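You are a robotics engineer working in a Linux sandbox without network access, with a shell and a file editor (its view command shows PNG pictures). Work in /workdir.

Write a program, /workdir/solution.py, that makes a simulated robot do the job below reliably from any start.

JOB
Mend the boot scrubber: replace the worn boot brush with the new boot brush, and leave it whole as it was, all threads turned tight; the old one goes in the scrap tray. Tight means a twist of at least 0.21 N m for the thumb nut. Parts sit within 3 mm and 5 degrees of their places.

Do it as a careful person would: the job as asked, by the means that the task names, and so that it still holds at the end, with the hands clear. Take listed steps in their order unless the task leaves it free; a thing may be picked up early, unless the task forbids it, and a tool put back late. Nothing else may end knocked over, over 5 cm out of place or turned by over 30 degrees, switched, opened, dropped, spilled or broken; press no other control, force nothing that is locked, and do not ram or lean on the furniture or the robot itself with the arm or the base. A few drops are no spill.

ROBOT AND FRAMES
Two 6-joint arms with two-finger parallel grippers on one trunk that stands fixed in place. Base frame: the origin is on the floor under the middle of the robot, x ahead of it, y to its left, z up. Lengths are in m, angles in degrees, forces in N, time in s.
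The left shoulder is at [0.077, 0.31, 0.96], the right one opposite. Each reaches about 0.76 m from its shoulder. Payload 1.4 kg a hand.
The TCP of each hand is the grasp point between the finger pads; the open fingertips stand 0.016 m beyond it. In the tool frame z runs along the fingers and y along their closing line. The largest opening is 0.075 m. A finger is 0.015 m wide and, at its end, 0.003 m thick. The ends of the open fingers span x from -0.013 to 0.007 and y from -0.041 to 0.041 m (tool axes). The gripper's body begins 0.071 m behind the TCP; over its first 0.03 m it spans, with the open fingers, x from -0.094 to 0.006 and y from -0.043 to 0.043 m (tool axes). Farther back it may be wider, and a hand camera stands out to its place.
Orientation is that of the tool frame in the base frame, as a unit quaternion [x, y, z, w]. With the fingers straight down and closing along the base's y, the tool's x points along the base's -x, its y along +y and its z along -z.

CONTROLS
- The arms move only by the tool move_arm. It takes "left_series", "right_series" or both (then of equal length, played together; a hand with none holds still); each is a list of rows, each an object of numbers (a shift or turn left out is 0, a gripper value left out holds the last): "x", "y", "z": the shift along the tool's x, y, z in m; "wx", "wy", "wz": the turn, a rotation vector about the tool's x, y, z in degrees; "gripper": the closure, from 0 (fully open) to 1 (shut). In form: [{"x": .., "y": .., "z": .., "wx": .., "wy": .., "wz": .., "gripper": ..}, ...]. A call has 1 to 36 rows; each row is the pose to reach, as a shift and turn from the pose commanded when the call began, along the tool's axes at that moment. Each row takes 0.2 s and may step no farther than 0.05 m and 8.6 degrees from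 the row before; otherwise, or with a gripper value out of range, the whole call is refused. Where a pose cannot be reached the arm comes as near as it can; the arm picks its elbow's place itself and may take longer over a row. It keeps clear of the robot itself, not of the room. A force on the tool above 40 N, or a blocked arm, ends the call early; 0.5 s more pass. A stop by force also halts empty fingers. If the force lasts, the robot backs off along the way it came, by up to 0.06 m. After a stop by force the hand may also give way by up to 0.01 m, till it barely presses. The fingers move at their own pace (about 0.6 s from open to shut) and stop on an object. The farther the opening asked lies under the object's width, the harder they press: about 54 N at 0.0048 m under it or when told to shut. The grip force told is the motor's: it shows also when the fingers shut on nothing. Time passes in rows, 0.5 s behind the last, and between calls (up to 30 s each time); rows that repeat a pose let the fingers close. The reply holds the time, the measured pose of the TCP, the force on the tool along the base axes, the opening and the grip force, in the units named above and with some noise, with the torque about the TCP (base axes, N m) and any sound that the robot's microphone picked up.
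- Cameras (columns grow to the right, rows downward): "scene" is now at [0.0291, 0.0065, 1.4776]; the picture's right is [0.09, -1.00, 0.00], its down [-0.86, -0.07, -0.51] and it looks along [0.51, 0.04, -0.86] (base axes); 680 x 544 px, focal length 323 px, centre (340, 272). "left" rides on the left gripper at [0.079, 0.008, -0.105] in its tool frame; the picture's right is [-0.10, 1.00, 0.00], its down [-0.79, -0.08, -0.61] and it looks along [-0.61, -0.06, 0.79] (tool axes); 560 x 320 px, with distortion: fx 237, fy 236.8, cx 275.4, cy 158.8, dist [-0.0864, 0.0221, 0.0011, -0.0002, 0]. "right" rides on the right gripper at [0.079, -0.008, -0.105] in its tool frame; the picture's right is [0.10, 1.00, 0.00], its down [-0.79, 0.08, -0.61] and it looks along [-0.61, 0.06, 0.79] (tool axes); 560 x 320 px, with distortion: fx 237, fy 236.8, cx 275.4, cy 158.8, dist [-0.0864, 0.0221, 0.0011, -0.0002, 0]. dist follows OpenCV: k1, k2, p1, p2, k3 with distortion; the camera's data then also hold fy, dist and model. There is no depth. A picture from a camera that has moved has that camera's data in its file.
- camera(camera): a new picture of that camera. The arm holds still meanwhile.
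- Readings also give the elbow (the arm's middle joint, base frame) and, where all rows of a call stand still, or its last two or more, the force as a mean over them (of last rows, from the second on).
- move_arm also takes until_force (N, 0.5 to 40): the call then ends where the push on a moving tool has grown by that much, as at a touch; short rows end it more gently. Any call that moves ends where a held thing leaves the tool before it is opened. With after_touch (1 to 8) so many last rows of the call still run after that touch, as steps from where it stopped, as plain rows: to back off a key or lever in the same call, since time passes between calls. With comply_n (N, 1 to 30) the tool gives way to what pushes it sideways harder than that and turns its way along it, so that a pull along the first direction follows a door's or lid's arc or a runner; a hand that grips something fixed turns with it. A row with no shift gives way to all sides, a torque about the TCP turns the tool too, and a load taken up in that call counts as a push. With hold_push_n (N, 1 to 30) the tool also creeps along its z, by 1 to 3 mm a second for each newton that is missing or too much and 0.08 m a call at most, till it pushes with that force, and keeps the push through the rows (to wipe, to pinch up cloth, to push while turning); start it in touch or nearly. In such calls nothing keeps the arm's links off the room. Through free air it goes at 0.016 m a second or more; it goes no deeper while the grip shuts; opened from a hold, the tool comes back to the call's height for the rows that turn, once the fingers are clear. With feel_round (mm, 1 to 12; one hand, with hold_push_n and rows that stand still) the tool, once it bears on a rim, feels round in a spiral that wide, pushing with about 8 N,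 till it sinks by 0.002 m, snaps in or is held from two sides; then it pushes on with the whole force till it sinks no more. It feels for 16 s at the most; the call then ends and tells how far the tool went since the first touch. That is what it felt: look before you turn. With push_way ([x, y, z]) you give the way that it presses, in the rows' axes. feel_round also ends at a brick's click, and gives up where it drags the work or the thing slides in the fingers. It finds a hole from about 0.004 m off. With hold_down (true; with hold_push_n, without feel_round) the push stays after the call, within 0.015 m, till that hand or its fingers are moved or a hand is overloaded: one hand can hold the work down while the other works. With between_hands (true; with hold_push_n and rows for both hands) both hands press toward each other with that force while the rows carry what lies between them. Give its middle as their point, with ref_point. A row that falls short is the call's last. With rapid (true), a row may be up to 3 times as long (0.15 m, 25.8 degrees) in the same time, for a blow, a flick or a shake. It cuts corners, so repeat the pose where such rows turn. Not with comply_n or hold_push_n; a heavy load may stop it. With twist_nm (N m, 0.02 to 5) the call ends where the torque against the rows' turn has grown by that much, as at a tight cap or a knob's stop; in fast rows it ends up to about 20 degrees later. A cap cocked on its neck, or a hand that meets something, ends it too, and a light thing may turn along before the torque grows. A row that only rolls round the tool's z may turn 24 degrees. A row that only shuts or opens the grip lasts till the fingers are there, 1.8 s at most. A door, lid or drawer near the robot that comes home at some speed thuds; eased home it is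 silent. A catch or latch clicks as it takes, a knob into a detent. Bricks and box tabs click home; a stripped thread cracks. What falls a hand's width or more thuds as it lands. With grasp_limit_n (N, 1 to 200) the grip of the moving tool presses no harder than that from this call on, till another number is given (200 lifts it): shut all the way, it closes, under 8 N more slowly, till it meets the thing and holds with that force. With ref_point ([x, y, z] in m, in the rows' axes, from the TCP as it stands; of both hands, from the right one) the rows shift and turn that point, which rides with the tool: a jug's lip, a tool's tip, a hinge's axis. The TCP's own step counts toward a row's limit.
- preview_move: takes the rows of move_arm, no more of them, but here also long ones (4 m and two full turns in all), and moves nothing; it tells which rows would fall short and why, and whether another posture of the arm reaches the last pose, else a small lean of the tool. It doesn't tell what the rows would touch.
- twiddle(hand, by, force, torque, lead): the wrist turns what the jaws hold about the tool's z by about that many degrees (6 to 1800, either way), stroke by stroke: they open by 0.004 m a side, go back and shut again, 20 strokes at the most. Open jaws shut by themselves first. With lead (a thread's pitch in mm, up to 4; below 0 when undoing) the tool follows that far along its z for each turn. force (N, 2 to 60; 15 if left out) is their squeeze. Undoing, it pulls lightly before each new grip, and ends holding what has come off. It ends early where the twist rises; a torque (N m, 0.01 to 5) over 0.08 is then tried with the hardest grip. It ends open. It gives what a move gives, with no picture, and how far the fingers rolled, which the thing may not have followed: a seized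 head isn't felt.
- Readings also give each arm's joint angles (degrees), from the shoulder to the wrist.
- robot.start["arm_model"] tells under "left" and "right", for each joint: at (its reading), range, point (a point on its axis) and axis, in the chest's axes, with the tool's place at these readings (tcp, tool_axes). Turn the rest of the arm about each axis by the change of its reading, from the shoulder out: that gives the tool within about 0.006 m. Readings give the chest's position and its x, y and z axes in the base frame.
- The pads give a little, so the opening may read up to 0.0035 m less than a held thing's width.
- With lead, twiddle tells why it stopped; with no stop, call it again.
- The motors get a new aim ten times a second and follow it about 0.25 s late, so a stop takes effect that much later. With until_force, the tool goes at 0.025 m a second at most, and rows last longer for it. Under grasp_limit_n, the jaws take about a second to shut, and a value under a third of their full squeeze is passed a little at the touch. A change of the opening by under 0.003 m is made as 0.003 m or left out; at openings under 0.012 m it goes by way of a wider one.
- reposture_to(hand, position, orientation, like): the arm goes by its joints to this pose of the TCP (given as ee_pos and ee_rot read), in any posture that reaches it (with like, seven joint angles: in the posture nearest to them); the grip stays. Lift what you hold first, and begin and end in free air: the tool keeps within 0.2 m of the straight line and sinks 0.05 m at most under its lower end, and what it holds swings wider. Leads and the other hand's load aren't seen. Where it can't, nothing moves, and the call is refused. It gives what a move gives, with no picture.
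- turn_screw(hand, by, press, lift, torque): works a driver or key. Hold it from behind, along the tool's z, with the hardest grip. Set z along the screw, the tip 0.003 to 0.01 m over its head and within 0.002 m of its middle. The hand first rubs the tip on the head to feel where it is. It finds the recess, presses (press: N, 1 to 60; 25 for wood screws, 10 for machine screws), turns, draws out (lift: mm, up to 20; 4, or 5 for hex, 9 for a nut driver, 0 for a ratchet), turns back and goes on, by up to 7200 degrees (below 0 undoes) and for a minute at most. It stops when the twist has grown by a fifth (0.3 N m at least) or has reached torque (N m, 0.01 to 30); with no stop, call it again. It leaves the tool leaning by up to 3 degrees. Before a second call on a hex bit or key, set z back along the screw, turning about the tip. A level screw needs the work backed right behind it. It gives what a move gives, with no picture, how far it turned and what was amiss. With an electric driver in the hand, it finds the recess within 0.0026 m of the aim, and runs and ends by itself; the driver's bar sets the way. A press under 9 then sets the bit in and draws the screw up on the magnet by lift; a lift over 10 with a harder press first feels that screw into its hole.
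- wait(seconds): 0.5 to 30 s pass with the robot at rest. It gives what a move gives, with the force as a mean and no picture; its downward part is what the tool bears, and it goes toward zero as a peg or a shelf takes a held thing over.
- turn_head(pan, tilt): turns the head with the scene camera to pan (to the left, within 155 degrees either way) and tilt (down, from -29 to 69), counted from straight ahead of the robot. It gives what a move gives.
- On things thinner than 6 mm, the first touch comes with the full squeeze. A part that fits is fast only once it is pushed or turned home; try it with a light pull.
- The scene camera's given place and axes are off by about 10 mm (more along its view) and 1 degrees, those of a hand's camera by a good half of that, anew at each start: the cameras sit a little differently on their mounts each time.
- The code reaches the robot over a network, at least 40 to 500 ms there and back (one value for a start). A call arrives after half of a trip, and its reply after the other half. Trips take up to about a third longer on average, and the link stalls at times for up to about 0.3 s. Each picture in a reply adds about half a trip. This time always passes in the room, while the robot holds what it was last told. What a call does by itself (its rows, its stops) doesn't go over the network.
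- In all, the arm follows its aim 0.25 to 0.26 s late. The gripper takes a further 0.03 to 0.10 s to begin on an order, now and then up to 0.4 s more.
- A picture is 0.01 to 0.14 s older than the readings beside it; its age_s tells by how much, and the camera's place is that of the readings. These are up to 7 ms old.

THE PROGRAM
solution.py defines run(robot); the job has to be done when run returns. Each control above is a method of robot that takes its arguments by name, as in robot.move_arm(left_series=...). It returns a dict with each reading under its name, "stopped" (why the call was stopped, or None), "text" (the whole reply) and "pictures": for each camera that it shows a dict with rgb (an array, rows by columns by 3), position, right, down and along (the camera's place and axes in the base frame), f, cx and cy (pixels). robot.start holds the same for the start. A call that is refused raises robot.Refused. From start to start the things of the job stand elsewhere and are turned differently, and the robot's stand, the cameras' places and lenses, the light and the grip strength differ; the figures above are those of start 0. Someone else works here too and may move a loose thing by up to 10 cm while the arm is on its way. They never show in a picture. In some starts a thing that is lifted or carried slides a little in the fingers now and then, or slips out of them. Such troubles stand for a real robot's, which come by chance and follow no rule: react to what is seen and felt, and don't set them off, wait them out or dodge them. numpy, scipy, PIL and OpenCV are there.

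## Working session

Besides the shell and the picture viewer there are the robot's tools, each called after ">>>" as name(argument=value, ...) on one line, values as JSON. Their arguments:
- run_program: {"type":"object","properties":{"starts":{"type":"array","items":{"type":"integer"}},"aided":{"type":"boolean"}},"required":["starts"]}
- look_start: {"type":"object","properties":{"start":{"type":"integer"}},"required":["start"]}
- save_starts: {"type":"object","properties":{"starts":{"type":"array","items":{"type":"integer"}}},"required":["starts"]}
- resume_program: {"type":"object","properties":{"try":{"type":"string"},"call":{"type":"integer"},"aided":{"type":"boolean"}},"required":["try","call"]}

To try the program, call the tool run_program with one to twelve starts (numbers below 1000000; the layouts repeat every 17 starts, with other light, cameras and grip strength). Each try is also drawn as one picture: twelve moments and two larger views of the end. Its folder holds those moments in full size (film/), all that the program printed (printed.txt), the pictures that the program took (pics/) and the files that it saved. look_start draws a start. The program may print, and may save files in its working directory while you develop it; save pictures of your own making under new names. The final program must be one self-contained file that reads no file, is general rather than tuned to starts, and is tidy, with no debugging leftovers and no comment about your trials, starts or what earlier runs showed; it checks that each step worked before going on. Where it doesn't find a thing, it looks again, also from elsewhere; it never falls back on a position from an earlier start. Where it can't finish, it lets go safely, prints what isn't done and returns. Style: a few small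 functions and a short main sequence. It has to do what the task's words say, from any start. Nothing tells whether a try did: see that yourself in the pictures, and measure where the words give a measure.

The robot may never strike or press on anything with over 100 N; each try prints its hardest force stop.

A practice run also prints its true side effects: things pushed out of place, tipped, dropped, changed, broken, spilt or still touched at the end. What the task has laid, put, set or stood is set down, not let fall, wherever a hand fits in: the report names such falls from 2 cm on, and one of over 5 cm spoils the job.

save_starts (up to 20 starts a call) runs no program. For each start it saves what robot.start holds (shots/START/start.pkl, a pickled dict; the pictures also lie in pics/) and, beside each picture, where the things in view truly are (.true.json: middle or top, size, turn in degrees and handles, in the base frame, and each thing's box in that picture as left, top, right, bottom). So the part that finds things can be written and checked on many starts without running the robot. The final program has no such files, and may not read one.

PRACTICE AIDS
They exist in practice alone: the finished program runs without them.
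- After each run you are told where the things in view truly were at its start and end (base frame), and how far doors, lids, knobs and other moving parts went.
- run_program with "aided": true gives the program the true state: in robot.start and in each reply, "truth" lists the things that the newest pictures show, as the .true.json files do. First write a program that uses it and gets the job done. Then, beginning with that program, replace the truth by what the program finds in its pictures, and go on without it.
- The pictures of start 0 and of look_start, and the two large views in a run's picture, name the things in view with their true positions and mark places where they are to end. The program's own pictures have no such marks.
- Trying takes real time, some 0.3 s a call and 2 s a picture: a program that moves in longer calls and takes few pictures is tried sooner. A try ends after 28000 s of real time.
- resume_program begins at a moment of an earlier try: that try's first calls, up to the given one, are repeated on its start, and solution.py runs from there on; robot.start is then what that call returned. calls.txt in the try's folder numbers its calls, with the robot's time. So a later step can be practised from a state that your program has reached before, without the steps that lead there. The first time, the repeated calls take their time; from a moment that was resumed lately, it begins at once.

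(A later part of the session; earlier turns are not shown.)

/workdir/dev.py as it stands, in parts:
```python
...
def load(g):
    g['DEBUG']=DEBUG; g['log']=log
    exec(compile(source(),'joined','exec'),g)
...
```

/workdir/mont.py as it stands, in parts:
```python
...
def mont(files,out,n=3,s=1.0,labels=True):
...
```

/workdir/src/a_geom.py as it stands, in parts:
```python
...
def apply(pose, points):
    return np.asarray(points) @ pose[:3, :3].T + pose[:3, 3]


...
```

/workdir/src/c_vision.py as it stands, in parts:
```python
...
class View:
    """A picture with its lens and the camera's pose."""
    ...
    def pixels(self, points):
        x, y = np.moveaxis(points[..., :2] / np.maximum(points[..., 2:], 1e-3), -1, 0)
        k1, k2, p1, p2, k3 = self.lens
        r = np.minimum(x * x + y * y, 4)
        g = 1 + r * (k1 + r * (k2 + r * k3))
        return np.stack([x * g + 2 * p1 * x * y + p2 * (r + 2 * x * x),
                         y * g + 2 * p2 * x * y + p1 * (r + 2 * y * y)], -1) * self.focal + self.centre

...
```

>>> run_program(starts=[17,18,19,20,21,22,23,24,25], aided=true)

```text
start 17: the program ran to its end; ended at 21 s after 24 calls; force stops 0; side effects: none; picture: runs/015_start17/film.png
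truly, at the start (base frame, m): scrubber base middle [0.438, -0.03, 0.819], turned -102.0 degrees; new boot brush middle [0.424, 0.309, 0.802], turned -112.0 degrees; scraper frame middle [0.438, -0.03, 0.828], turned -102.0 degrees; thumb nut middle [0.464, 0.092, 0.828], turned -102.0 degrees; thumb nut middle [0.411, -0.152, 0.828], turned -102.0 degrees; worn boot brush middle [0.438, -0.03, 0.818], turned -102.0 degrees; scrap top [0.442, -0.294, 0.784], turned -91.0 degrees; scrap tray middle [0.442, -0.294, 0.795], turned -91.0 degrees; right bench drawer middle [0.456, -0.237, 0.662], slid to 0.0 (shut 0.0, open 0.33); middle bench drawer middle [0.456, 0.27, 0.662], slid to 0.0 (shut 0.0, open 0.33)
truly, at the end (base frame, m): scrubber base middle [0.438, -0.03, 0.819], turned -102.0 degrees; new boot brush middle [0.424, 0.309, 0.802], turned -112.0 degrees; scraper frame middle [0.438, -0.03, 0.828], turned -102.0 degrees; thumb nut middle [0.464, 0.092, 0.828], turned -102.0 degrees; thumb nut middle [0.411, -0.152, 0.828], turned -102.0 degrees; worn boot brush middle [0.438, -0.03, 0.818], turned -102.0 degrees; scrap top [0.442, -0.294, 0.784], turned -91.0 degrees; scrap tray middle [0.442, -0.294, 0.795], turned -91.0 degrees; sole brush middle [0.6, -0.43, 0.797], turned -70.0 degrees; right bench drawer middle [0.456, -0.237, 0.662], slid to 0.0 (shut 0.0, open 0.33); middle bench drawer middle [0.456, 0.27, 0.662], slid to 0.0 (shut 0.0, open 0.33); olive duster middle [0.656, 0.384, 0.793], its own corners [[0.718, 0.446, 0.781], [0.599, 0.425, 0.782], [0.599, 0.354, 0.782], [0.72, 0.348, 0.782]], 36% lying open; scrubber leaflet middle [0.695, -0.03, 0.913], turned -90.0 degrees
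truly, parts that move: right bench drawer slides from 0 (shut) to 330 (open) mm: 0 at the start, 0 to 0 on the way, 0 at the end; middle bench drawer slides from 0 (shut) to 330 (open) mm: 0 at the start, 0 to 0 on the way, 0 at the end

start 18: the program ran to its end; ended at 21 s after 24 calls; force stops 0; side effects: none; picture: runs/015_start18/film.png
truly, at the start (base frame, m): scrubber base middle [0.304, 0.086, 0.819], turned -95.0 degrees; new boot brush middle [0.388, 0.396, 0.802], turned 9.0 degrees; scraper frame middle [0.304, 0.086, 0.828], turned -95.0 degrees; thumb nut middle [0.314, 0.21, 0.828], turned -95.0 degrees; thumb nut middle [0.293, -0.039, 0.828], turned -95.0 degrees; worn boot brush middle [0.304, 0.086, 0.818], turned -95.0 degrees; scrap top [0.353, -0.177, 0.784], turned -87.0 degrees; scrap tray middle [0.353, -0.177, 0.795], turned -87.0 degrees; scrubber leaflet middle [0.599, 0.057, 0.913], turned -90.0 degrees; right bench drawer middle [0.356, -0.137, 0.662], slid to 0.0 (shut 0.0, open 0.33); middle bench drawer middle [0.356, 0.37, 0.662], slid to 0.0 (shut 0.0, open 0.33); sole brush middle [0.5, -0.33, 0.797], turned -70.0 degrees; left small cupboard door middle [0.724, 0.209, 1.002], turned to 0.0 degrees (shut 0.0, open 112.0)
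truly, at the end (base frame, m): scrubber base middle [0.304, 0.086, 0.819], turned -95.0 degrees; new boot brush middle [0.388, 0.396, 0.802], turned 9.0 degrees; scraper frame middle [0.304, 0.086, 0.828], turned -95.0 degrees; thumb nut middle [0.314, 0.21, 0.828], turned -95.0 degrees; thumb nut middle [0.293, -0.039, 0.828], turned -95.0 degrees; worn boot brush middle [0.304, 0.086, 0.818], turned -95.0 degrees; scrap top [0.353, -0.177, 0.784], turned -87.0 degrees; scrap tray middle [0.353, -0.177, 0.795], turned -87.0 degrees; sole brush middle [0.5, -0.33, 0.797], turned -70.0 degrees; scrubber leaflet middle [0.599, 0.057, 0.913], turned -90.0 degrees; left small cupboard door middle [0.724, 0.209, 1.002], turned to 0.0 degrees (shut 0.0, open 112.0); olive duster middle [0.556, 0.484, 0.793], its own corners [[0.618, 0.546, 0.781], [0.5, 0.525, 0.782], [0.499, 0.454, 0.782], [0.62, 0.448, 0.782]], 36% lying open; steel water bowl middle [0.68, -0.355, 0.813], turned -90.0 degrees; right small cupboard door middle [0.724, -0.069, 1.002], turned to 0.0 degrees (shut 0.0, open 112.0); tie of the olive duster middle [0.655, 0.48, 0.782]
truly, parts that move: right bench drawer slides from 0 (shut) to 330 (open) mm: 0 at the start, 0 to 0 on the way, 0 at the end; middle bench drawer slides from 0 (shut) to 330 (open) mm: 0 at the start, 0 to 0 on the way, 0 at the end; left small cupboard door turns from 0 (shut) to 112 (open) degrees: 0 at the start, 0 to 0 on the way, 0 at the end; right small cupboard door turns from 0 (shut) to 112 (open) degrees: 0 at the start, 0 to 0 on the way, 0 at the end

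start 19: the program ran to its end; ended at 21 s after 24 calls; force stops 0; side effects: none; picture: runs/015_start19/film.png
truly, at the start (base frame, m): scrubber base middle [0.399, 0.114, 0.819], turned -91.0 degrees; new boot brush middle [0.426, 0.403, 0.802], turned 35.0 degrees; scraper frame middle [0.399, 0.114, 0.828], turned -91.0 degrees; thumb nut middle [0.402, 0.239, 0.828], turned -91.0 degrees; thumb nut middle [0.396, -0.011, 0.828], turned -91.0 degrees; worn boot brush middle [0.399, 0.114, 0.818], turned -91.0 degrees; scrap top [0.37, -0.197, 0.784], turned -84.0 degrees; scrap tray middle [0.37, -0.197, 0.795], turned -84.0 degrees; right bench drawer middle [0.406, -0.137, 0.662], slid to 0.0 (shut 0.0, open 0.33); middle bench drawer middle [0.406, 0.37, 0.662], slid to 0.0 (shut 0.0, open 0.33); scrubber leaflet middle [0.645, 0.079, 0.913], turned -88.0 degrees; sole brush middle [0.55, -0.33, 0.797], turned -70.0 degrees; olive duster middle [0.606, 0.484, 0.793], its own corners [[0.668, 0.546, 0.781], [0.55, 0.525, 0.782], [0.549, 0.454, 0.782], [0.67, 0.448, 0.782]], 36% lying open
truly, at the end (base frame, m): scrubber base middle [0.399, 0.114, 0.819], turned -91.0 degrees; new boot brush middle [0.426, 0.403, 0.802], turned 35.0 degrees; scraper frame middle [0.399, 0.114, 0.828], turned -91.0 degrees; thumb nut middle [0.402, 0.239, 0.828], turned -91.0 degrees; thumb nut middle [0.396, -0.011, 0.828], turned -91.0 degrees; worn boot brush middle [0.399, 0.114, 0.818], turned -91.0 degrees; scrap top [0.37, -0.197, 0.784], turned -84.0 degrees; scrap tray middle [0.37, -0.197, 0.795], turned -84.0 degrees; sole brush middle [0.55, -0.33, 0.797], turned -70.0 degrees; scrubber leaflet middle [0.645, 0.079, 0.913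], turned -88.0 degrees; right bench drawer middle [0.406, -0.137, 0.662], slid to 0.0 (shut 0.0, open 0.33); middle bench drawer middle [0.406, 0.37, 0.662], slid to 0.0 (shut 0.0, open 0.33); olive duster middle [0.606, 0.484, 0.793], its own corners [[0.668, 0.546, 0.781], [0.55, 0.525, 0.782], [0.549, 0.454, 0.782], [0.67, 0.448, 0.782]], 36% lying open; left small cupboard door middle [0.774, 0.209, 1.002], turned to 0.0 degrees (shut 0.0, open 112.0); steel water bowl middle [0.73, -0.355, 0.813], turned -90.0 degrees
truly, parts that move: right bench drawer slides from 0 (shut) to 330 (open) mm: 0 at the start, 0 to 0 on the way, 0 at the end; middle bench drawer slides from 0 (shut) to 330 (open) mm: 0 at the start, 0 to 0 on the way, 0 at the end; left small cupboard door turns from 0 (shut) to 112 (open) degrees: 0 at the start, 0 to 0 on the way, 0 at the end; right small cupboard door turns from 0 (shut) to 112 (open) degrees: 0 at the start, 0 to 0 on the way, 0 at the end

start 20: the program ran to its end; ended at 26 s after 24 calls; force stops 0; side effects: none; picture: runs/015_start20/film.png
truly, at the start (base frame, m): scrubber base middle [0.452, 0.017, 0.819], turned -87.0 degrees; new boot brush middle [0.511, 0.273, 0.802], turned 10.0 degrees; scraper frame middle [0.452, 0.017, 0.828], turned -87.0 degrees; thumb nut middle [0.444, 0.142, 0.828], turned -87.0 degrees; thumb nut middle [0.459, -0.108, 0.828], turned -87.0 degrees; worn boot brush middle [0.452, 0.017, 0.818], turned -87.0 degrees; scrap top [0.432, -0.292, 0.784], turned -89.0 degrees; scrap tray middle [0.432, -0.292, 0.795], turned -89.0 degrees; middle bench drawer middle [0.456, 0.27, 0.662], slid to 0.0 (shut 0.0, open 0.33); right bench drawer middle [0.456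, -0.237, 0.662], slid to 0.0 (shut 0.0, open 0.33)
truly, at the end (base frame, m): scrubber base middle [0.452, 0.017, 0.819], turned -87.0 degrees; new boot brush middle [0.511, 0.273, 0.802], turned 10.0 degrees; scraper frame middle [0.452, 0.017, 0.828], turned -87.0 degrees; thumb nut middle [0.444, 0.142, 0.828], turned -87.0 degrees; thumb nut middle [0.459, -0.108, 0.828], turned -87.0 degrees; worn boot brush middle [0.452, 0.017, 0.818], turned -87.0 degrees; scrap top [0.432, -0.292, 0.784], turned -89.0 degrees; scrap tray middle [0.432, -0.292, 0.795], turned -89.0 degrees; sole brush middle [0.6, -0.43, 0.797], turned -70.0 degrees; right bench drawer middle [0.456, -0.237, 0.662], slid to 0.0 (shut 0.0, open 0.33); middle bench drawer middle [0.456, 0.27, 0.662], slid to 0.0 (shut 0.0, open 0.33); olive duster middle [0.656, 0.384, 0.793], its own corners [[0.718, 0.446, 0.781], [0.599, 0.425, 0.782], [0.599, 0.354, 0.782], [0.72, 0.348, 0.782]], 36% lying open; scrubber leaflet middle [0.69, -0.092, 0.913], turned -87.0 degrees
truly, parts that move: middle bench drawer slides from 0 (shut) to 330 (open) mm: 0 at the start, 0 to 0 on the way, 0 at the end; right bench drawer slides from 0 (shut) to 330 (open) mm: 0 at the start, 0 to 0 on the way, 0 at the end

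start 21: the program ran to its end; ended at 22 s after 24 calls; force stops 0; side effects: none; picture: runs/015_start21/film.png
truly, at the start (base frame, m): scrubber base middle [0.506, 0.064, 0.819], turned -100.0 degrees; new boot brush middle [0.563, 0.328, 0.802], turned -22.0 degrees; scraper frame middle [0.506, 0.064, 0.828], turned -100.0 degrees; thumb nut middle [0.527, 0.187, 0.828], turned -100.0 degrees; thumb nut middle [0.486, -0.06, 0.828], turned -100.0 degrees; worn boot brush middle [0.506, 0.064, 0.818], turned -100.0 degrees; scrap top [0.474, -0.292, 0.784], turned -92.0 degrees; scrap tray middle [0.474, -0.292, 0.795], turned -92.0 degrees; right bench drawer middle [0.506, -0.187, 0.662], slid to 0.0 (shut 0.0, open 0.33)
truly, at the end (base frame, m): scrubber base middle [0.506, 0.064, 0.819], turned -100.0 degrees; new boot brush middle [0.563, 0.328, 0.802], turned -22.0 degrees; scraper frame middle [0.506, 0.064, 0.828], turned -100.0 degrees; thumb nut middle [0.527, 0.187, 0.828], turned -100.0 degrees; thumb nut middle [0.486, -0.06, 0.828], turned -100.0 degrees; worn boot brush middle [0.506, 0.064, 0.818], turned -100.0 degrees; scrap top [0.474, -0.292, 0.784], turned -92.0 degrees; scrap tray middle [0.474, -0.292, 0.795], turned -92.0 degrees; sole brush middle [0.65, -0.38, 0.797], turned -70.0 degrees; middle bench drawer middle [0.506, 0.32, 0.662], slid to 0.0 (shut 0.0, open 0.33); right bench drawer middle [0.506, -0.187, 0.662], slid to 0.0 (shut 0.0, open 0.33); olive duster middle [0.706, 0.434, 0.793], its own corners [[0.768, 0.496, 0.781], [0.65, 0.475, 0.782], [0.649, 0.404, 0.782], [0.77, 0.398, 0.782]], 36% lying open
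truly, parts that move: right bench drawer slides from 0 (shut) to 330 (open) mm: 0 at the start, 0 to 0 on the way, 0 at the end; middle bench drawer slides from 0 (shut) to 330 (open) mm: 0 at the start, 0 to 0 on the way, 0 at the end

start 22: the program ran to its end; ended at 24 s after 24 calls; force stops 0; side effects: none; picture: runs/015_start22/film.png
truly, at the start (base frame, m): scrubber base middle [0.428, 0.099, 0.819], turned -100.0 degrees; new boot brush middle [0.454, 0.406, 0.802], turned 123.0 degrees; scraper frame middle [0.428, 0.099, 0.828], turned -100.0 degrees; thumb nut middle [0.449, 0.222, 0.828], turned -100.0 degrees; thumb nut middle [0.407, -0.024, 0.828], turned -100.0 degrees; worn boot brush middle [0.428, 0.099, 0.818], turned -100.0 degrees; scrap top [0.457, -0.183, 0.784], turned -89.0 degrees; scrap tray middle [0.457, -0.183, 0.795], turned -89.0 degrees; middle bench drawer middle [0.456, 0.37, 0.662], slid to 0.0 (shut 0.0, open 0.33); right bench drawer middle [0.456, -0.137, 0.662], slid to 0.0 (shut 0.0, open 0.33); scrubber leaflet middle [0.684, 0.122, 0.913], turned -92.0 degrees
truly, at the end (base frame, m): scrubber base middle [0.428, 0.099, 0.819], turned -100.0 degrees; new boot brush middle [0.454, 0.406, 0.802], turned 123.0 degrees; scraper frame middle [0.428, 0.099, 0.828], turned -100.0 degrees; thumb nut middle [0.449, 0.222, 0.828], turned -100.0 degrees; thumb nut middle [0.407, -0.024, 0.828], turned -100.0 degrees; worn boot brush middle [0.428, 0.099, 0.818], turned -100.0 degrees; scrap top [0.457, -0.183, 0.784], turned -89.0 degrees; scrap tray middle [0.457, -0.183, 0.795], turned -89.0 degrees; sole brush middle [0.6, -0.33, 0.797], turned -70.0 degrees; scrubber leaflet middle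 [0.684, 0.122, 0.913], turned -92.0 degrees; middle bench drawer middle [0.456, 0.37, 0.662], slid to 0.0 (shut 0.0, open 0.33); right bench drawer middle [0.456, -0.137, 0.662], slid to 0.0 (shut 0.0, open 0.33); olive duster middle [0.656, 0.484, 0.793], its own corners [[0.718, 0.546, 0.781], [0.6, 0.525, 0.782], [0.599, 0.454, 0.782], [0.72, 0.448, 0.782]], 36% lying open
truly, parts that move: middle bench drawer slides from 0 (shut) to 330 (open) mm: 0 at the start, 0 to 0 on the way, 0 at the end; right bench drawer slides from 0 (shut) to 330 (open) mm: 0 at the start, 0 to 0 on the way, 0 at the end

start 23: the program ran to its end; ended at 20 s after 24 calls; force stops 0; side effects: none; picture: runs/015_start23/film.png
truly, at the start (base frame, m): scrubber base middle [0.396, 0.043, 0.819], turned -97.0 degrees; new boot brush middle [0.345, 0.278, 0.802], turned -168.0 degrees; scraper frame middle [0.396, 0.043, 0.828], turned -97.0 degrees; thumb nut middle [0.411, 0.167, 0.828], turned -97.0 degrees; thumb nut middle [0.381, -0.081, 0.828], turned -97.0 degrees; worn boot brush middle [0.396, 0.043, 0.818], turned -97.0 degrees; scrap top [0.387, -0.246, 0.784], turned -89.0 degrees; scrap tray middle [0.387, -0.246, 0.795], turned -89.0 degrees; right bench drawer middle [0.406, -0.187, 0.662], slid to 0.0 (shut 0.0, open 0.33); middle bench drawer middle [0.406, 0.32, 0.662], slid to 0.0 (shut 0.0, open 0.33); scrubber leaflet middle [0.649, -0.012, 0.913], turned -89.0 degrees
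truly, at the end (base frame, m): scrubber base middle [0.396, 0.043, 0.819], turned -97.0 degrees; new boot brush middle [0.345, 0.278, 0.802], turned -168.0 degrees; scraper frame middle [0.396, 0.043, 0.828], turned -97.0 degrees; thumb nut middle [0.411, 0.167, 0.828], turned -97.0 degrees; thumb nut middle [0.381, -0.081, 0.828], turned -97.0 degrees; worn boot brush middle [0.396, 0.043, 0.818], turned -97.0 degrees; scrap top [0.387, -0.246, 0.784], turned -89.0 degrees; scrap tray middle [0.387, -0.246, 0.795], turned -89.0 degrees; sole brush middle [0.55, -0.38, 0.797], turned -70.0 degrees; middle bench drawer middle [0.406, 0.32, 0.662], slid to 0.0 (shut 0.0, open 0.33); right bench drawer middle [0.406, -0.187, 0.662], slid to 0.0 (shut 0.0, open 0.33); olive duster middle [0.606, 0.434, 0.793], its own corners [[0.668, 0.496, 0.781], [0.55, 0.475, 0.782], [0.549, 0.404, 0.782], [0.67, 0.398, 0.782]], 36% lying open; scrubber leaflet middle [0.649, -0.012, 0.913], turned -89.0 degrees; left small cupboard door middle [0.774, 0.159, 1.002], turned to 0.0 degrees (shut 0.0, open 112.0); right small cupboard door middle [0.774, -0.119, 1.002], turned to 0.0 degrees (shut 0.0, open 112.0); steel water bowl middle [0.73, -0.405, 0.813], turned -90.0 degrees
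truly, parts that move: right bench drawer slides from 0 (shut) to 330 (open) mm: 0 at the start, 0 to 0 on the way, 0 at the end; middle bench drawer slides from 0 (shut) to 330 (open) mm: 0 at the start, 0 to 0 on the way, 0 at the end; left small cupboard door turns from 0 (shut) to 112 (open) degrees: 0 at the start, 0 to 0 on the way, 0 at the end; right small cupboard door turns from 0 (shut) to 112 (open) degrees: 0 at the start, 0 to 0 on the way, 0 at the end

start 24: the program ran to its end; ended at 21 s after 24 calls; force stops 0; side effects: none; picture: runs/015_start24/film.png
truly, at the start (base frame, m): scrubber base middle [0.452, 0.057, 0.819], turned -84.0 degrees; new boot brush middle [0.506, 0.345, 0.802], turned 76.0 degrees; scraper frame middle [0.452, 0.057, 0.828], turned -84.0 degrees; thumb nut middle [0.438, 0.181, 0.828], turned -84.0 degrees; thumb nut middle [0.465, -0.068, 0.828], turned -84.0 degrees; worn boot brush middle [0.452, 0.057, 0.818], turned -84.0 degrees; scrap top [0.415, -0.213, 0.784], turned -88.0 degrees; scrap tray middle [0.415, -0.213, 0.795], turned -88.0 degrees; middle bench drawer middle [0.456, 0.37, 0.662], slid to 0.0 (shut 0.0, open 0.33); right bench drawer middle [0.456, -0.137, 0.662], slid to 0.0 (shut 0.0, open 0.33); scrubber leaflet middle [0.685, -0.027, 0.913], turned -90.0 degrees
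truly, at the end (base frame, m): scrubber base middle [0.452, 0.057, 0.819], turned -84.0 degrees; new boot brush middle [0.506, 0.345, 0.802], turned 76.0 degrees; scraper frame middle [0.452, 0.057, 0.828], turned -84.0 degrees; thumb nut middle [0.438, 0.181, 0.828], turned -84.0 degrees; thumb nut middle [0.465, -0.068, 0.828], turned -84.0 degrees; worn boot brush middle [0.452, 0.057, 0.818], turned -84.0 degrees; scrap top [0.415, -0.213, 0.784], turned -88.0 degrees; scrap tray middle [0.415, -0.213, 0.795], turned -88.0 degrees; sole brush middle [0.6, -0.33, 0.797], turned -70.0 degrees; middle bench drawer middle [0.456, 0.37, 0.662], slid to 0.0 (shut 0.0, open 0.33); right bench drawer middle [0.456, -0.137, 0.662], slid to 0.0 (shut 0.0, open 0.33); olive duster middle [0.656, 0.484, 0.793], its own corners [[0.718, 0.546, 0.781], [0.6, 0.525, 0.782], [0.599, 0.454, 0.782], [0.72, 0.448, 0.782]], 36% lying open; scrubber leaflet middle [0.685, -0.027, 0.913], turned -90.0 degrees
truly, parts that move: middle bench drawer slides from 0 (shut) to 330 (open) mm: 0 at the start, 0 to 0 on the way, 0 at the end; right bench drawer slides from 0 (shut) to 330 (open) mm: 0 at the start, 0 to 0 on the way, 0 at the end

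start 25: the program ran to its end; ended at 24 s after 24 calls; force stops 0; side effects: none; picture: runs/015_start25/film.png
truly, at the start (base frame, m): scrubber base middle [0.513, 0.036, 0.819], turned -96.0 degrees; new boot brush middle [0.467, 0.331, 0.802], turned -40.0 degrees; scraper frame middle [0.513, 0.036, 0.828], turned -96.0 degrees; thumb nut middle [0.527, 0.16, 0.828], turned -96.0 degrees; thumb nut middle [0.499, -0.088, 0.828], turned -96.0 degrees; worn boot brush middle [0.513, 0.036, 0.818], turned -96.0 degrees; scrap top [0.475, -0.252, 0.784], turned -88.0 degrees; scrap tray middle [0.475, -0.252, 0.795], turned -88.0 degrees; right bench drawer middle [0.506, -0.187, 0.662], slid to 0.0 (shut 0.0, open 0.33)
truly, at the end (base frame, m): scrubber base middle [0.513, 0.036, 0.819], turned -96.0 degrees; new boot brush middle [0.467, 0.331, 0.802], turned -40.0 degrees; scraper frame middle [0.513, 0.036, 0.828], turned -96.0 degrees; thumb nut middle [0.527, 0.16, 0.828], turned -96.0 degrees; thumb nut middle [0.499, -0.088, 0.828], turned -96.0 degrees; worn boot brush middle [0.513, 0.036, 0.818], turned -96.0 degrees; scrap top [0.475, -0.252, 0.784], turned -88.0 degrees; scrap tray middle [0.475, -0.252, 0.795], turned -88.0 degrees; sole brush middle [0.65, -0.38, 0.797], turned -70.0 degrees; middle bench drawer middle [0.506, 0.32, 0.662], slid to 0.0 (shut 0.0, open 0.33); right bench drawer middle [0.506, -0.187, 0.662], slid to 0.0 (shut 0.0, open 0.33); olive duster middle [0.706, 0.434, 0.793], its own corners [[0.768, 0.496, 0.781], [0.65, 0.475, 0.782], [0.649, 0.404, 0.782], [0.77, 0.398, 0.782]], 36% lying open
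truly, parts that move: right bench drawer slides from 0 (shut) to 330 (open) mm: 0 at the start, 0 to 0 on the way, 0 at the end; middle bench drawer slides from 0 (shut) to 330 (open) mm: 0 at the start, 0 to 0 on the way, 0 at the end
```

>>> run_program(starts=[26,27,28,29,30,31,32,33], aided=true)

```text
start 26: the program ran to its end; ended at 19 s after 24 calls; force stops 0; side effects: none; picture: runs/016_start26/film.png
truly, at the start (base frame, m): scrubber base middle [0.423, -0.039, 0.819], turned -99.0 degrees; new boot brush middle [0.487, 0.305, 0.802], turned 71.0 degrees; scraper frame middle [0.423, -0.039, 0.828], turned -99.0 degrees; thumb nut middle [0.443, 0.084, 0.828], turned -99.0 degrees; thumb nut middle [0.403, -0.163, 0.828], turned -99.0 degrees; worn boot brush middle [0.423, -0.039, 0.818], turned -99.0 degrees; scrap top [0.44, -0.295, 0.784], turned -90.0 degrees; scrap tray middle [0.44, -0.295, 0.795], turned -90.0 degrees; right bench drawer middle [0.456, -0.237, 0.662], slid to 0.0 (shut 0.0, open 0.33); middle bench drawer middle [0.456, 0.27, 0.662], slid to 0.0 (shut 0.0, open 0.33); scrubber leaflet middle [0.678, -0.03, 0.913], turned -91.0 degrees; olive duster middle [0.656, 0.384, 0.793], its own corners [[0.718, 0.446, 0.781], [0.599, 0.425, 0.782], [0.599, 0.354, 0.782], [0.72, 0.348, 0.782]], 36% lying open
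truly, at the end (base frame, m): scrubber base middle [0.423, -0.039, 0.819], turned -99.0 degrees; new boot brush middle [0.487, 0.305, 0.802], turned 71.0 degrees; scraper frame middle [0.423, -0.039, 0.828], turned -99.0 degrees; thumb nut middle [0.443, 0.084, 0.828], turned -99.0 degrees; thumb nut middle [0.403, -0.163, 0.828], turned -99.0 degrees; worn boot brush middle [0.423, -0.039, 0.818], turned -99.0 degrees; scrap top [0.44, -0.295, 0.784], turned -90.0 degrees; scrap tray middle [0.44, -0.295, 0.795], turned -90.0 degrees; sole brush middle [0.6, -0.43, 0.797], turned -70.0 degrees; right bench drawer middle [0.456, -0.237, 0.662], slid to 0.0 (shut 0.0, open 0.33); middle bench drawer middle [0.456, 0.27, 0.662], slid to 0.0 (shut 0.0, open 0.33); olive duster middle [0.656, 0.384, 0.793], its own corners [[0.718, 0.446, 0.781], [0.599, 0.425, 0.782], [0.599, 0.354, 0.782], [0.72, 0.348, 0.782]], 36% lying open; scrubber leaflet middle [0.678, -0.03, 0.913], turned -91.0 degrees
truly, parts that move: right bench drawer slides from 0 (shut) to 330 (open) mm: 0 at the start, 0 to 0 on the way, 0 at the end; middle bench drawer slides from 0 (shut) to 330 (open) mm: 0 at the start, 0 to 0 on the way, 0 at the end

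start 27: the program ran to its end; ended at 21 s after 24 calls; force stops 0; side effects: none; picture: runs/016_start27/film.png
truly, at the start (base frame, m): scrubber base middle [0.368, 0.094, 0.819], turned -93.0 degrees; new boot brush middle [0.36, 0.354, 0.802], turned 12.0 degrees; scraper frame middle [0.368, 0.094, 0.828], turned -93.0 degrees; thumb nut middle [0.375, 0.218, 0.828], turned -93.0 degrees; thumb nut middle [0.361, -0.031, 0.828], turned -93.0 degrees; worn boot brush middle [0.368, 0.094, 0.818], turned -93.0 degrees; scrap top [0.365, -0.188, 0.784], turned -93.0 degrees; scrap tray middle [0.365, -0.188, 0.795], turned -93.0 degrees; middle bench drawer middle [0.406, 0.32, 0.662], slid to 0.0 (shut 0.0, open 0.33); right bench drawer middle [0.406, -0.187, 0.662], slid to 0.0 (shut 0.0, open 0.33); scrubber leaflet middle [0.634, 0.021, 0.913], turned -92.0 degrees; olive duster middle [0.606, 0.434, 0.793], its own corners [[0.668, 0.496, 0.781], [0.55, 0.475, 0.782], [0.549, 0.404, 0.782], [0.67, 0.398, 0.782]], 36% lying open
truly, at the end (base frame, m): scrubber base middle [0.368, 0.094, 0.819], turned -93.0 degrees; new boot brush middle [0.36, 0.354, 0.802], turned 12.0 degrees; scraper frame middle [0.368, 0.094, 0.828], turned -93.0 degrees; thumb nut middle [0.375, 0.218, 0.828], turned -93.0 degrees; thumb nut middle [0.361, -0.031, 0.828], turned -93.0 degrees; worn boot brush middle [0.368, 0.094, 0.818], turned -93.0 degrees; scrap top [0.365, -0.188, 0.784], turned -93.0 degrees; scrap tray middle [0.365, -0.188, 0.795], turned -93.0 degrees; sole brush middle [0.55, -0.38, 0.797], turned -70.0 degrees; middle bench drawer middle [0.406, 0.32, 0.662], slid to 0.0 (shut 0.0, open 0.33); olive duster middle [0.606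, 0.434, 0.793], its own corners [[0.668, 0.496, 0.781], [0.55, 0.475, 0.782], [0.549, 0.404, 0.782], [0.67, 0.398, 0.782]], 36% lying open; right bench drawer middle [0.406, -0.187, 0.662], slid to 0.0 (shut 0.0, open 0.33); scrubber leaflet middle [0.634, 0.021, 0.913], turned -92.0 degrees; left small cupboard door middle [0.774, 0.159, 1.002], turned to 0.0 degrees (shut 0.0, open 112.0); right small cupboard door middle [0.774, -0.119, 1.002], turned to 0.0 degrees (shut 0.0, open 112.0); tie of the olive duster middle [0.705, 0.43, 0.782]
truly, parts that move: middle bench drawer slides from 0 (shut) to 330 (open) mm: 0 at the start, 0 to 0 on the way, 0 at the end; right bench drawer slides from 0 (shut) to 330 (open) mm: 0 at the start, 0 to 0 on the way, 0 at the end; left small cupboard door turns from 0 (shut) to 112 (open) degrees: 0 at the start, 0 to 0 on the way, 0 at the end; right small cupboard door turns from 0 (shut) to 112 (open) degrees: 0 at the start, 0 to 0 on the way, 0 at the end

start 28: the program ran to its end; ended at 25 s after 24 calls; force stops 0; side effects: none; picture: runs/016_start28/film.png
truly, at the start (base frame, m): scrubber base middle [0.43, -0.014, 0.819], turned -86.0 degrees; new boot brush middle [0.472, 0.306, 0.802], turned 108.0 degrees; scraper frame middle [0.43, -0.014, 0.828], turned -86.0 degrees; thumb nut middle [0.422, 0.111, 0.828], turned -86.0 degrees; thumb nut middle [0.438, -0.138, 0.828], turned -86.0 degrees; worn boot brush middle [0.43, -0.014, 0.818], turned -86.0 degrees; scrap top [0.424, -0.345, 0.784], turned -97.0 degrees; scrap tray middle [0.424, -0.345, 0.795], turned -97.0 degrees; right bench drawer middle [0.456, -0.237, 0.662], slid to 0.0 (shut 0.0, open 0.33); middle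 bench drawer middle [0.456, 0.27, 0.662], slid to 0.0 (shut 0.0, open 0.33); olive duster middle [0.656, 0.384, 0.793], its own corners [[0.718, 0.446, 0.781], [0.599, 0.425, 0.782], [0.599, 0.354, 0.782], [0.72, 0.348, 0.782]], 36% lying open
truly, at the end (base frame, m): scrubber base middle [0.43, -0.014, 0.819], turned -86.0 degrees; new boot brush middle [0.472, 0.306, 0.802], turned 108.0 degrees; scraper frame middle [0.43, -0.014, 0.828], turned -86.0 degrees; thumb nut middle [0.422, 0.111, 0.828], turned -86.0 degrees; thumb nut middle [0.438, -0.138, 0.828], turned -86.0 degrees; worn boot brush middle [0.43, -0.014, 0.818], turned -86.0 degrees; scrap top [0.424, -0.345, 0.784], turned -97.0 degrees; scrap tray middle [0.424, -0.345, 0.795], turned -97.0 degrees; sole brush middle [0.6, -0.43, 0.797], turned -70.0 degrees; middle bench drawer middle [0.456, 0.27, 0.662], slid to 0.0 (shut 0.0, open 0.33); right bench drawer middle [0.456, -0.237, 0.662], slid to 0.0 (shut 0.0, open 0.33); olive duster middle [0.656, 0.384, 0.793], its own corners [[0.718, 0.446, 0.781], [0.599, 0.425, 0.782], [0.599, 0.354, 0.782], [0.72, 0.348, 0.782]], 36% lying open; scrubber leaflet middle [0.678, -0.008, 0.913], turned -92.0 degrees
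truly, parts that move: right bench drawer slides from 0 (shut) to 330 (open) mm: 0 at the start, 0 to 0 on the way, 0 at the end; middle bench drawer slides from 0 (shut) to 330 (open) mm: 0 at the start, 0 to 0 on the way, 0 at the end

start 29: the program ran to its end; ended at 21 s after 24 calls; force stops 0; side effects: none; picture: runs/016_start29/film.png
truly, at the start (base frame, m): scrubber base middle [0.438, 0.026, 0.819], turned -99.0 degrees; new boot brush middle [0.457, 0.346, 0.802], turned 14.0 degrees; scraper frame middle [0.438, 0.026, 0.828], turned -99.0 degrees; thumb nut middle [0.458, 0.149, 0.828], turned -99.0 degrees; thumb nut middle [0.417, -0.098, 0.828], turned -99.0 degrees; worn boot brush middle [0.438, 0.026, 0.818], turned -99.0 degrees; scrap top [0.425, -0.279, 0.784], turned -92.0 degrees; scrap tray middle [0.425, -0.279, 0.795], turned -92.0 degrees; right bench drawer middle [0.456, -0.187, 0.662], slid to 0.0 (shut 0.0, open 0.33); middle bench drawer middle [0.456, 0.32, 0.662], slid to 0.0 (shut 0.0, open 0.33); scrubber leaflet middle [0.692, -0.004, 0.913], turned -91.0 degrees; sole brush middle [0.6, -0.38, 0.797], turned -70.0 degrees
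truly, at the end (base frame, m): scrubber base middle [0.438, 0.026, 0.819], turned -99.0 degrees; new boot brush middle [0.457, 0.346, 0.802], turned 14.0 degrees; scraper frame middle [0.438, 0.026, 0.828], turned -99.0 degrees; thumb nut middle [0.458, 0.149, 0.828], turned -99.0 degrees; thumb nut middle [0.417, -0.098, 0.828], turned -99.0 degrees; worn boot brush middle [0.438, 0.026, 0.818], turned -99.0 degrees; scrap top [0.425, -0.279, 0.784], turned -92.0 degrees; scrap tray middle [0.425, -0.279, 0.795], turned -92.0 degrees; sole brush middle [0.6, -0.38, 0.797], turned -70.0 degrees; middle bench drawer middle [0.456, 0.32, 0.662], slid to 0.0 (shut 0.0, open 0.33); right bench drawer middle [0.456, -0.187, 0.662], slid to 0.0 (shut 0.0, open 0.33); olive duster middle [0.656, 0.434, 0.793], its own corners [[0.718, 0.496, 0.781], [0.6, 0.475, 0.782], [0.599, 0.404, 0.782], [0.72, 0.398, 0.782]], 36% lying open; scrubber leaflet middle [0.692, -0.004, 0.913], turned -91.0 degrees
truly, parts that move: right bench drawer slides from 0 (shut) to 330 (open) mm: 0 at the start, 0 to 0 on the way, 0 at the end; middle bench drawer slides from 0 (shut) to 330 (open) mm: 0 at the start, 0 to 0 on the way, 0 at the end

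start 30: the program ran to its end; ended at 20 s after 24 calls; force stops 0; side effects: none; picture: runs/016_start30/film.png
truly, at the start (base frame, m): scrubber base middle [0.511, 0.021, 0.819], turned -82.0 degrees; new boot brush middle [0.498, 0.281, 0.802], turned -161.0 degrees; scraper frame middle [0.511, 0.021, 0.828], turned -82.0 degrees; thumb nut middle [0.493, 0.145, 0.828], turned -82.0 degrees; thumb nut middle [0.529, -0.102, 0.828], turned -82.0 degrees; worn boot brush middle [0.511, 0.021, 0.818], turned -82.0 degrees; scrap tray middle [0.462, -0.251, 0.795], turned -90.0 degrees; right bench drawer middle [0.506, -0.187, 0.662], slid to 0.0 (shut 0.0, open 0.33)
truly, at the end (base frame, m): scrubber base middle [0.511, 0.021, 0.819], turned -82.0 degrees; new boot brush middle [0.498, 0.281, 0.802], turned -161.0 degrees; scraper frame middle [0.511, 0.021, 0.828], turned -82.0 degrees; thumb nut middle [0.493, 0.145, 0.828], turned -82.0 degrees; thumb nut middle [0.529, -0.102, 0.828], turned -82.0 degrees; worn boot brush middle [0.511, 0.021, 0.818], turned -82.0 degrees; scrap top [0.462, -0.251, 0.784], turned -90.0 degrees; scrap tray middle [0.462, -0.251, 0.795], turned -90.0 degrees; sole brush middle [0.65, -0.38, 0.797], turned -70.0 degrees; middle bench drawer middle [0.506, 0.32, 0.662], slid to 0.0 (shut 0.0, open 0.33); right bench drawer middle [0.506, -0.187, 0.662], slid to 0.0 (shut 0.0, open 0.33); olive duster middle [0.706, 0.434, 0.793], its own corners [[0.768, 0.496, 0.781], [0.649, 0.475, 0.782], [0.649, 0.405, 0.782], [0.77, 0.399, 0.782]], 36% lying open
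truly, parts that move: right bench drawer slides from 0 (shut) to 330 (open) mm: 0 at the start, 0 to 0 on the way, 0 at the end; middle bench drawer slides from 0 (shut) to 330 (open) mm: 0 at the start, 0 to 0 on the way, 0 at the end

start 31: the program ran to its end; ended at 24 s after 24 calls; force stops 0; side effects: none; picture: runs/016_start31/film.png
truly, at the start (base frame, m): scrubber base middle [0.333, -0.05, 0.819], turned -77.0 degrees; new boot brush middle [0.357, 0.219, 0.802], turned -3.0 degrees; scraper frame middle [0.333, -0.05, 0.828], turned -77.0 degrees; thumb nut middle [0.306, 0.072, 0.828], turned -77.0 degrees; thumb nut middle [0.361, -0.172, 0.828], turned -77.0 degrees; worn boot brush middle [0.333, -0.05, 0.818], turned -77.0 degrees; scrap top [0.363, -0.329, 0.784], turned -92.0 degrees; scrap tray middle [0.363, -0.329, 0.795], turned -92.0 degrees; scrubber leaflet middle [0.598, -0.085, 0.913], turned -89.0 degrees; right bench drawer middle [0.356, -0.287, 0.662], slid to 0.0 (shut 0.0, open 0.33); right small cupboard door middle [0.724, -0.219, 1.002], turned to 0.0 degrees (shut 0.0, open 112.0); olive duster middle [0.556, 0.334, 0.793], its own corners [[0.618, 0.396, 0.781], [0.499, 0.375, 0.782], [0.499, 0.304, 0.782], [0.62, 0.298, 0.782]], 36% lying open; sole brush middle [0.5, -0.48, 0.797], turned -70.0 degrees
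truly, at the end (base frame, m): scrubber base middle [0.333, -0.05, 0.819], turned -77.0 degrees; new boot brush middle [0.357, 0.219, 0.802], turned -3.0 degrees; scraper frame middle [0.333, -0.05, 0.828], turned -77.0 degrees; thumb nut middle [0.306, 0.072, 0.828], turned -77.0 degrees; thumb nut middle [0.361, -0.172, 0.828], turned -77.0 degrees; worn boot brush middle [0.333, -0.05, 0.818], turned -77.0 degrees; scrap top [0.363, -0.329, 0.784], turned -92.0 degrees; scrap tray middle [0.363, -0.329, 0.795], turned -92.0 degrees; olive duster middle [0.556, 0.334, 0.793], its own corners [[0.618, 0.396, 0.781], [0.499, 0.375, 0.782], [0.499, 0.304, 0.782], [0.62, 0.298, 0.782]], 36% lying open; sole brush middle [0.5, -0.48, 0.797], turned -70.0 degrees; scrubber leaflet middle [0.598, -0.085, 0.913], turned -89.0 degrees; right small cupboard door middle [0.724, -0.219, 1.002], turned to 0.0 degrees (shut 0.0, open 112.0); school shoe middle [0.571, 0.475, 0.815], turned 4.0 degrees; tie of the olive duster middle [0.655, 0.33, 0.782]; left small cupboard door middle [0.724, 0.059, 1.002], turned to 0.0 degrees (shut 0.0, open 112.0); dark shoe brush middle [0.73, 0.33, 0.799], turned -84.0 degrees
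truly, parts that move: right bench drawer slides from 0 (shut) to 330 (open) mm: 0 at the start, 0 to 0 on the way, 0 at the end; right small cupboard door turns from 0 (shut) to 112 (open) degrees: 0 at the start, 0 to 0 on the way, 0 at the end; left small cupboard door turns from 0 (shut) to 112 (open) degrees: 0 at the start, 0 to 0 on the way, 0 at the end

start 32: the program ran to its end; ended at 20 s after 24 calls; force stops 0; side effects: none; picture: runs/016_start32/film.png
truly, at the start (base frame, m): scrubber base middle [0.532, 0.142, 0.819], turned -104.0 degrees; new boot brush middle [0.519, 0.381, 0.802], turned 168.0 degrees; scraper frame middle [0.532, 0.142, 0.828], turned -104.0 degrees; thumb nut middle [0.563, 0.263, 0.828], turned -104.0 degrees; thumb nut middle [0.502, 0.021, 0.828], turned -104.0 degrees; worn boot brush middle [0.532, 0.142, 0.818], turned -104.0 degrees; scrap top [0.526, -0.2, 0.784], turned -91.0 degrees; scrap tray middle [0.526, -0.2, 0.795], turned -91.0 degrees; middle bench drawer middle [0.556, 0.37, 0.662], slid to 0.0 (shut 0.0, open 0.33)
truly, at the end (base frame, m): scrubber base middle [0.532, 0.142, 0.819], turned -104.0 degrees; new boot brush middle [0.519, 0.381, 0.802], turned 168.0 degrees; scraper frame middle [0.532, 0.142, 0.828], turned -104.0 degrees; thumb nut middle [0.563, 0.263, 0.828], turned -104.0 degrees; thumb nut middle [0.502, 0.021, 0.828], turned -104.0 degrees; worn boot brush middle [0.532, 0.142, 0.818], turned -104.0 degrees; scrap top [0.526, -0.2, 0.784], turned -91.0 degrees; scrap tray middle [0.526, -0.2, 0.795], turned -91.0 degrees; sole brush middle [0.7, -0.33, 0.797], turned -70.0 degrees; middle bench drawer middle [0.556, 0.37, 0.662], slid to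 0.0 (shut 0.0, open 0.33); right bench drawer middle [0.556, -0.137, 0.662], slid to 0.0 (shut 0.0, open 0.33)
truly, parts that move: middle bench drawer slides from 0 (shut) to 330 (open) mm: 0 at the start, 0 to 0 on the way, 0 at the end; right bench drawer slides from 0 (shut) to 330 (open) mm: 0 at the start, 0 to 0 on the way, 0 at the end

start 33: the program ran to its end; ended at 23 s after 24 calls; force stops 0; side effects: none; picture: runs/016_start33/film.png
truly, at the start (base frame, m): scrubber base middle [0.39, -0.082, 0.819], turned -104.0 degrees; new boot brush middle [0.395, 0.171, 0.802], turned -162.0 degrees; scraper frame middle [0.39, -0.082, 0.828], turned -104.0 degrees; thumb nut middle [0.42, 0.039, 0.828], turned -104.0 degrees; thumb nut middle [0.361, -0.203, 0.828], turned -104.0 degrees; worn boot brush middle [0.39, -0.082, 0.818], turned -104.0 degrees; scrap top [0.368, -0.345, 0.784], turned -90.0 degrees; scrap tray middle [0.368, -0.345, 0.795], turned -90.0 degrees; right bench drawer middle [0.406, -0.287, 0.662], slid to 0.0 (shut 0.0, open 0.33); sole brush middle [0.55, -0.48, 0.797], turned -70.0 degrees; scrubber leaflet middle [0.651, -0.063, 0.913], turned -90.0 degrees; middle bench drawer middle [0.406, 0.22, 0.662], slid to 0.0 (shut 0.0, open 0.33)
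truly, at the end (base frame, m): scrubber base middle [0.39, -0.082, 0.819], turned -104.0 degrees; new boot brush middle [0.395, 0.171, 0.802], turned -162.0 degrees; scraper frame middle [0.39, -0.082, 0.828], turned -104.0 degrees; thumb nut middle [0.42, 0.039, 0.828], turned -104.0 degrees; thumb nut middle [0.361, -0.203, 0.828], turned -104.0 degrees; worn boot brush middle [0.39, -0.082, 0.818], turned -104.0 degrees; scrap top [0.368, -0.345, 0.784], turned -90.0 degrees; scrap tray middle [0.368, -0.345, 0.795], turned -90.0 degrees; olive duster middle [0.606, 0.334, 0.793], its own corners [[0.668, 0.396, 0.781], [0.549, 0.375, 0.782], [0.549, 0.304, 0.782], [0.67, 0.298, 0.782]], 36% lying open; sole brush middle [0.55, -0.48, 0.797], turned -70.0 degrees; right bench drawer middle [0.406, -0.287, 0.662], slid to 0.0 (shut 0.0, open 0.33); middle bench drawer middle [0.406, 0.22, 0.662], slid to 0.0 (shut 0.0, open 0.33); scrubber leaflet middle [0.651, -0.063, 0.913], turned -90.0 degrees; school shoe middle [0.621, 0.475, 0.815], turned 4.0 degrees; right small cupboard door middle [0.774, -0.219, 1.002], turned to 0.0 degrees (shut 0.0, open 112.0); tie of the olive duster middle [0.705, 0.33, 0.782]
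truly, parts that move: right bench drawer slides from 0 (shut) to 330 (open) mm: 0 at the start, 0 to 0 on the way, 0 at the end; middle bench drawer slides from 0 (shut) to 330 (open) mm: 0 at the start, 0 to 0 on the way, 0 at the end; right small cupboard door turns from 0 (shut) to 112 (open) degrees: 0 at the start, 0 to 0 on the way, 0 at the end
```

```bash
cd /workdir && cat > top.py <<'E'
import sys; sys.path.insert(0,'/workdir')
import pickle,glob,numpy as np,dev,cv2,mont
dev.load(globals()); dev.SAVE[0]=False
ims=[]
for i in range(17,34):
    S=pickle.load(open(glob.glob('runs/01[56]_start%d/S.pkl'%i)[0],'rb')); v=View(S['scene'])
    X,Y=np.meshgrid(np.arange(.8,.1,-.004),np.arange(.8,-.5,-.004),indexing='ij')
    uv=v.pixels(apply(inv(v.pose),np.stack([X,Y,X*0+.78],-1)))
    im=cv2.remap(v.rgb[:,:,::-1].copy(),uv.astype(np.float32),None,cv2.INTER_LINEAR)
    cv2.putText(im,str(i-17),(3,14),0,.5,(0,255,255),1)
    for y in(.6,.4,.2,0,-.2):
        for x in(.2,.4,.6): cv2.circle(im,(int((.8-y)/.004),int((.8-x)/.004)),1,(255,255,0),-1)
    ims.append(im)
mont.mont(ims,'tmp/m.png',4,1.35)
E
python top.py
```

```text
(no output)
```

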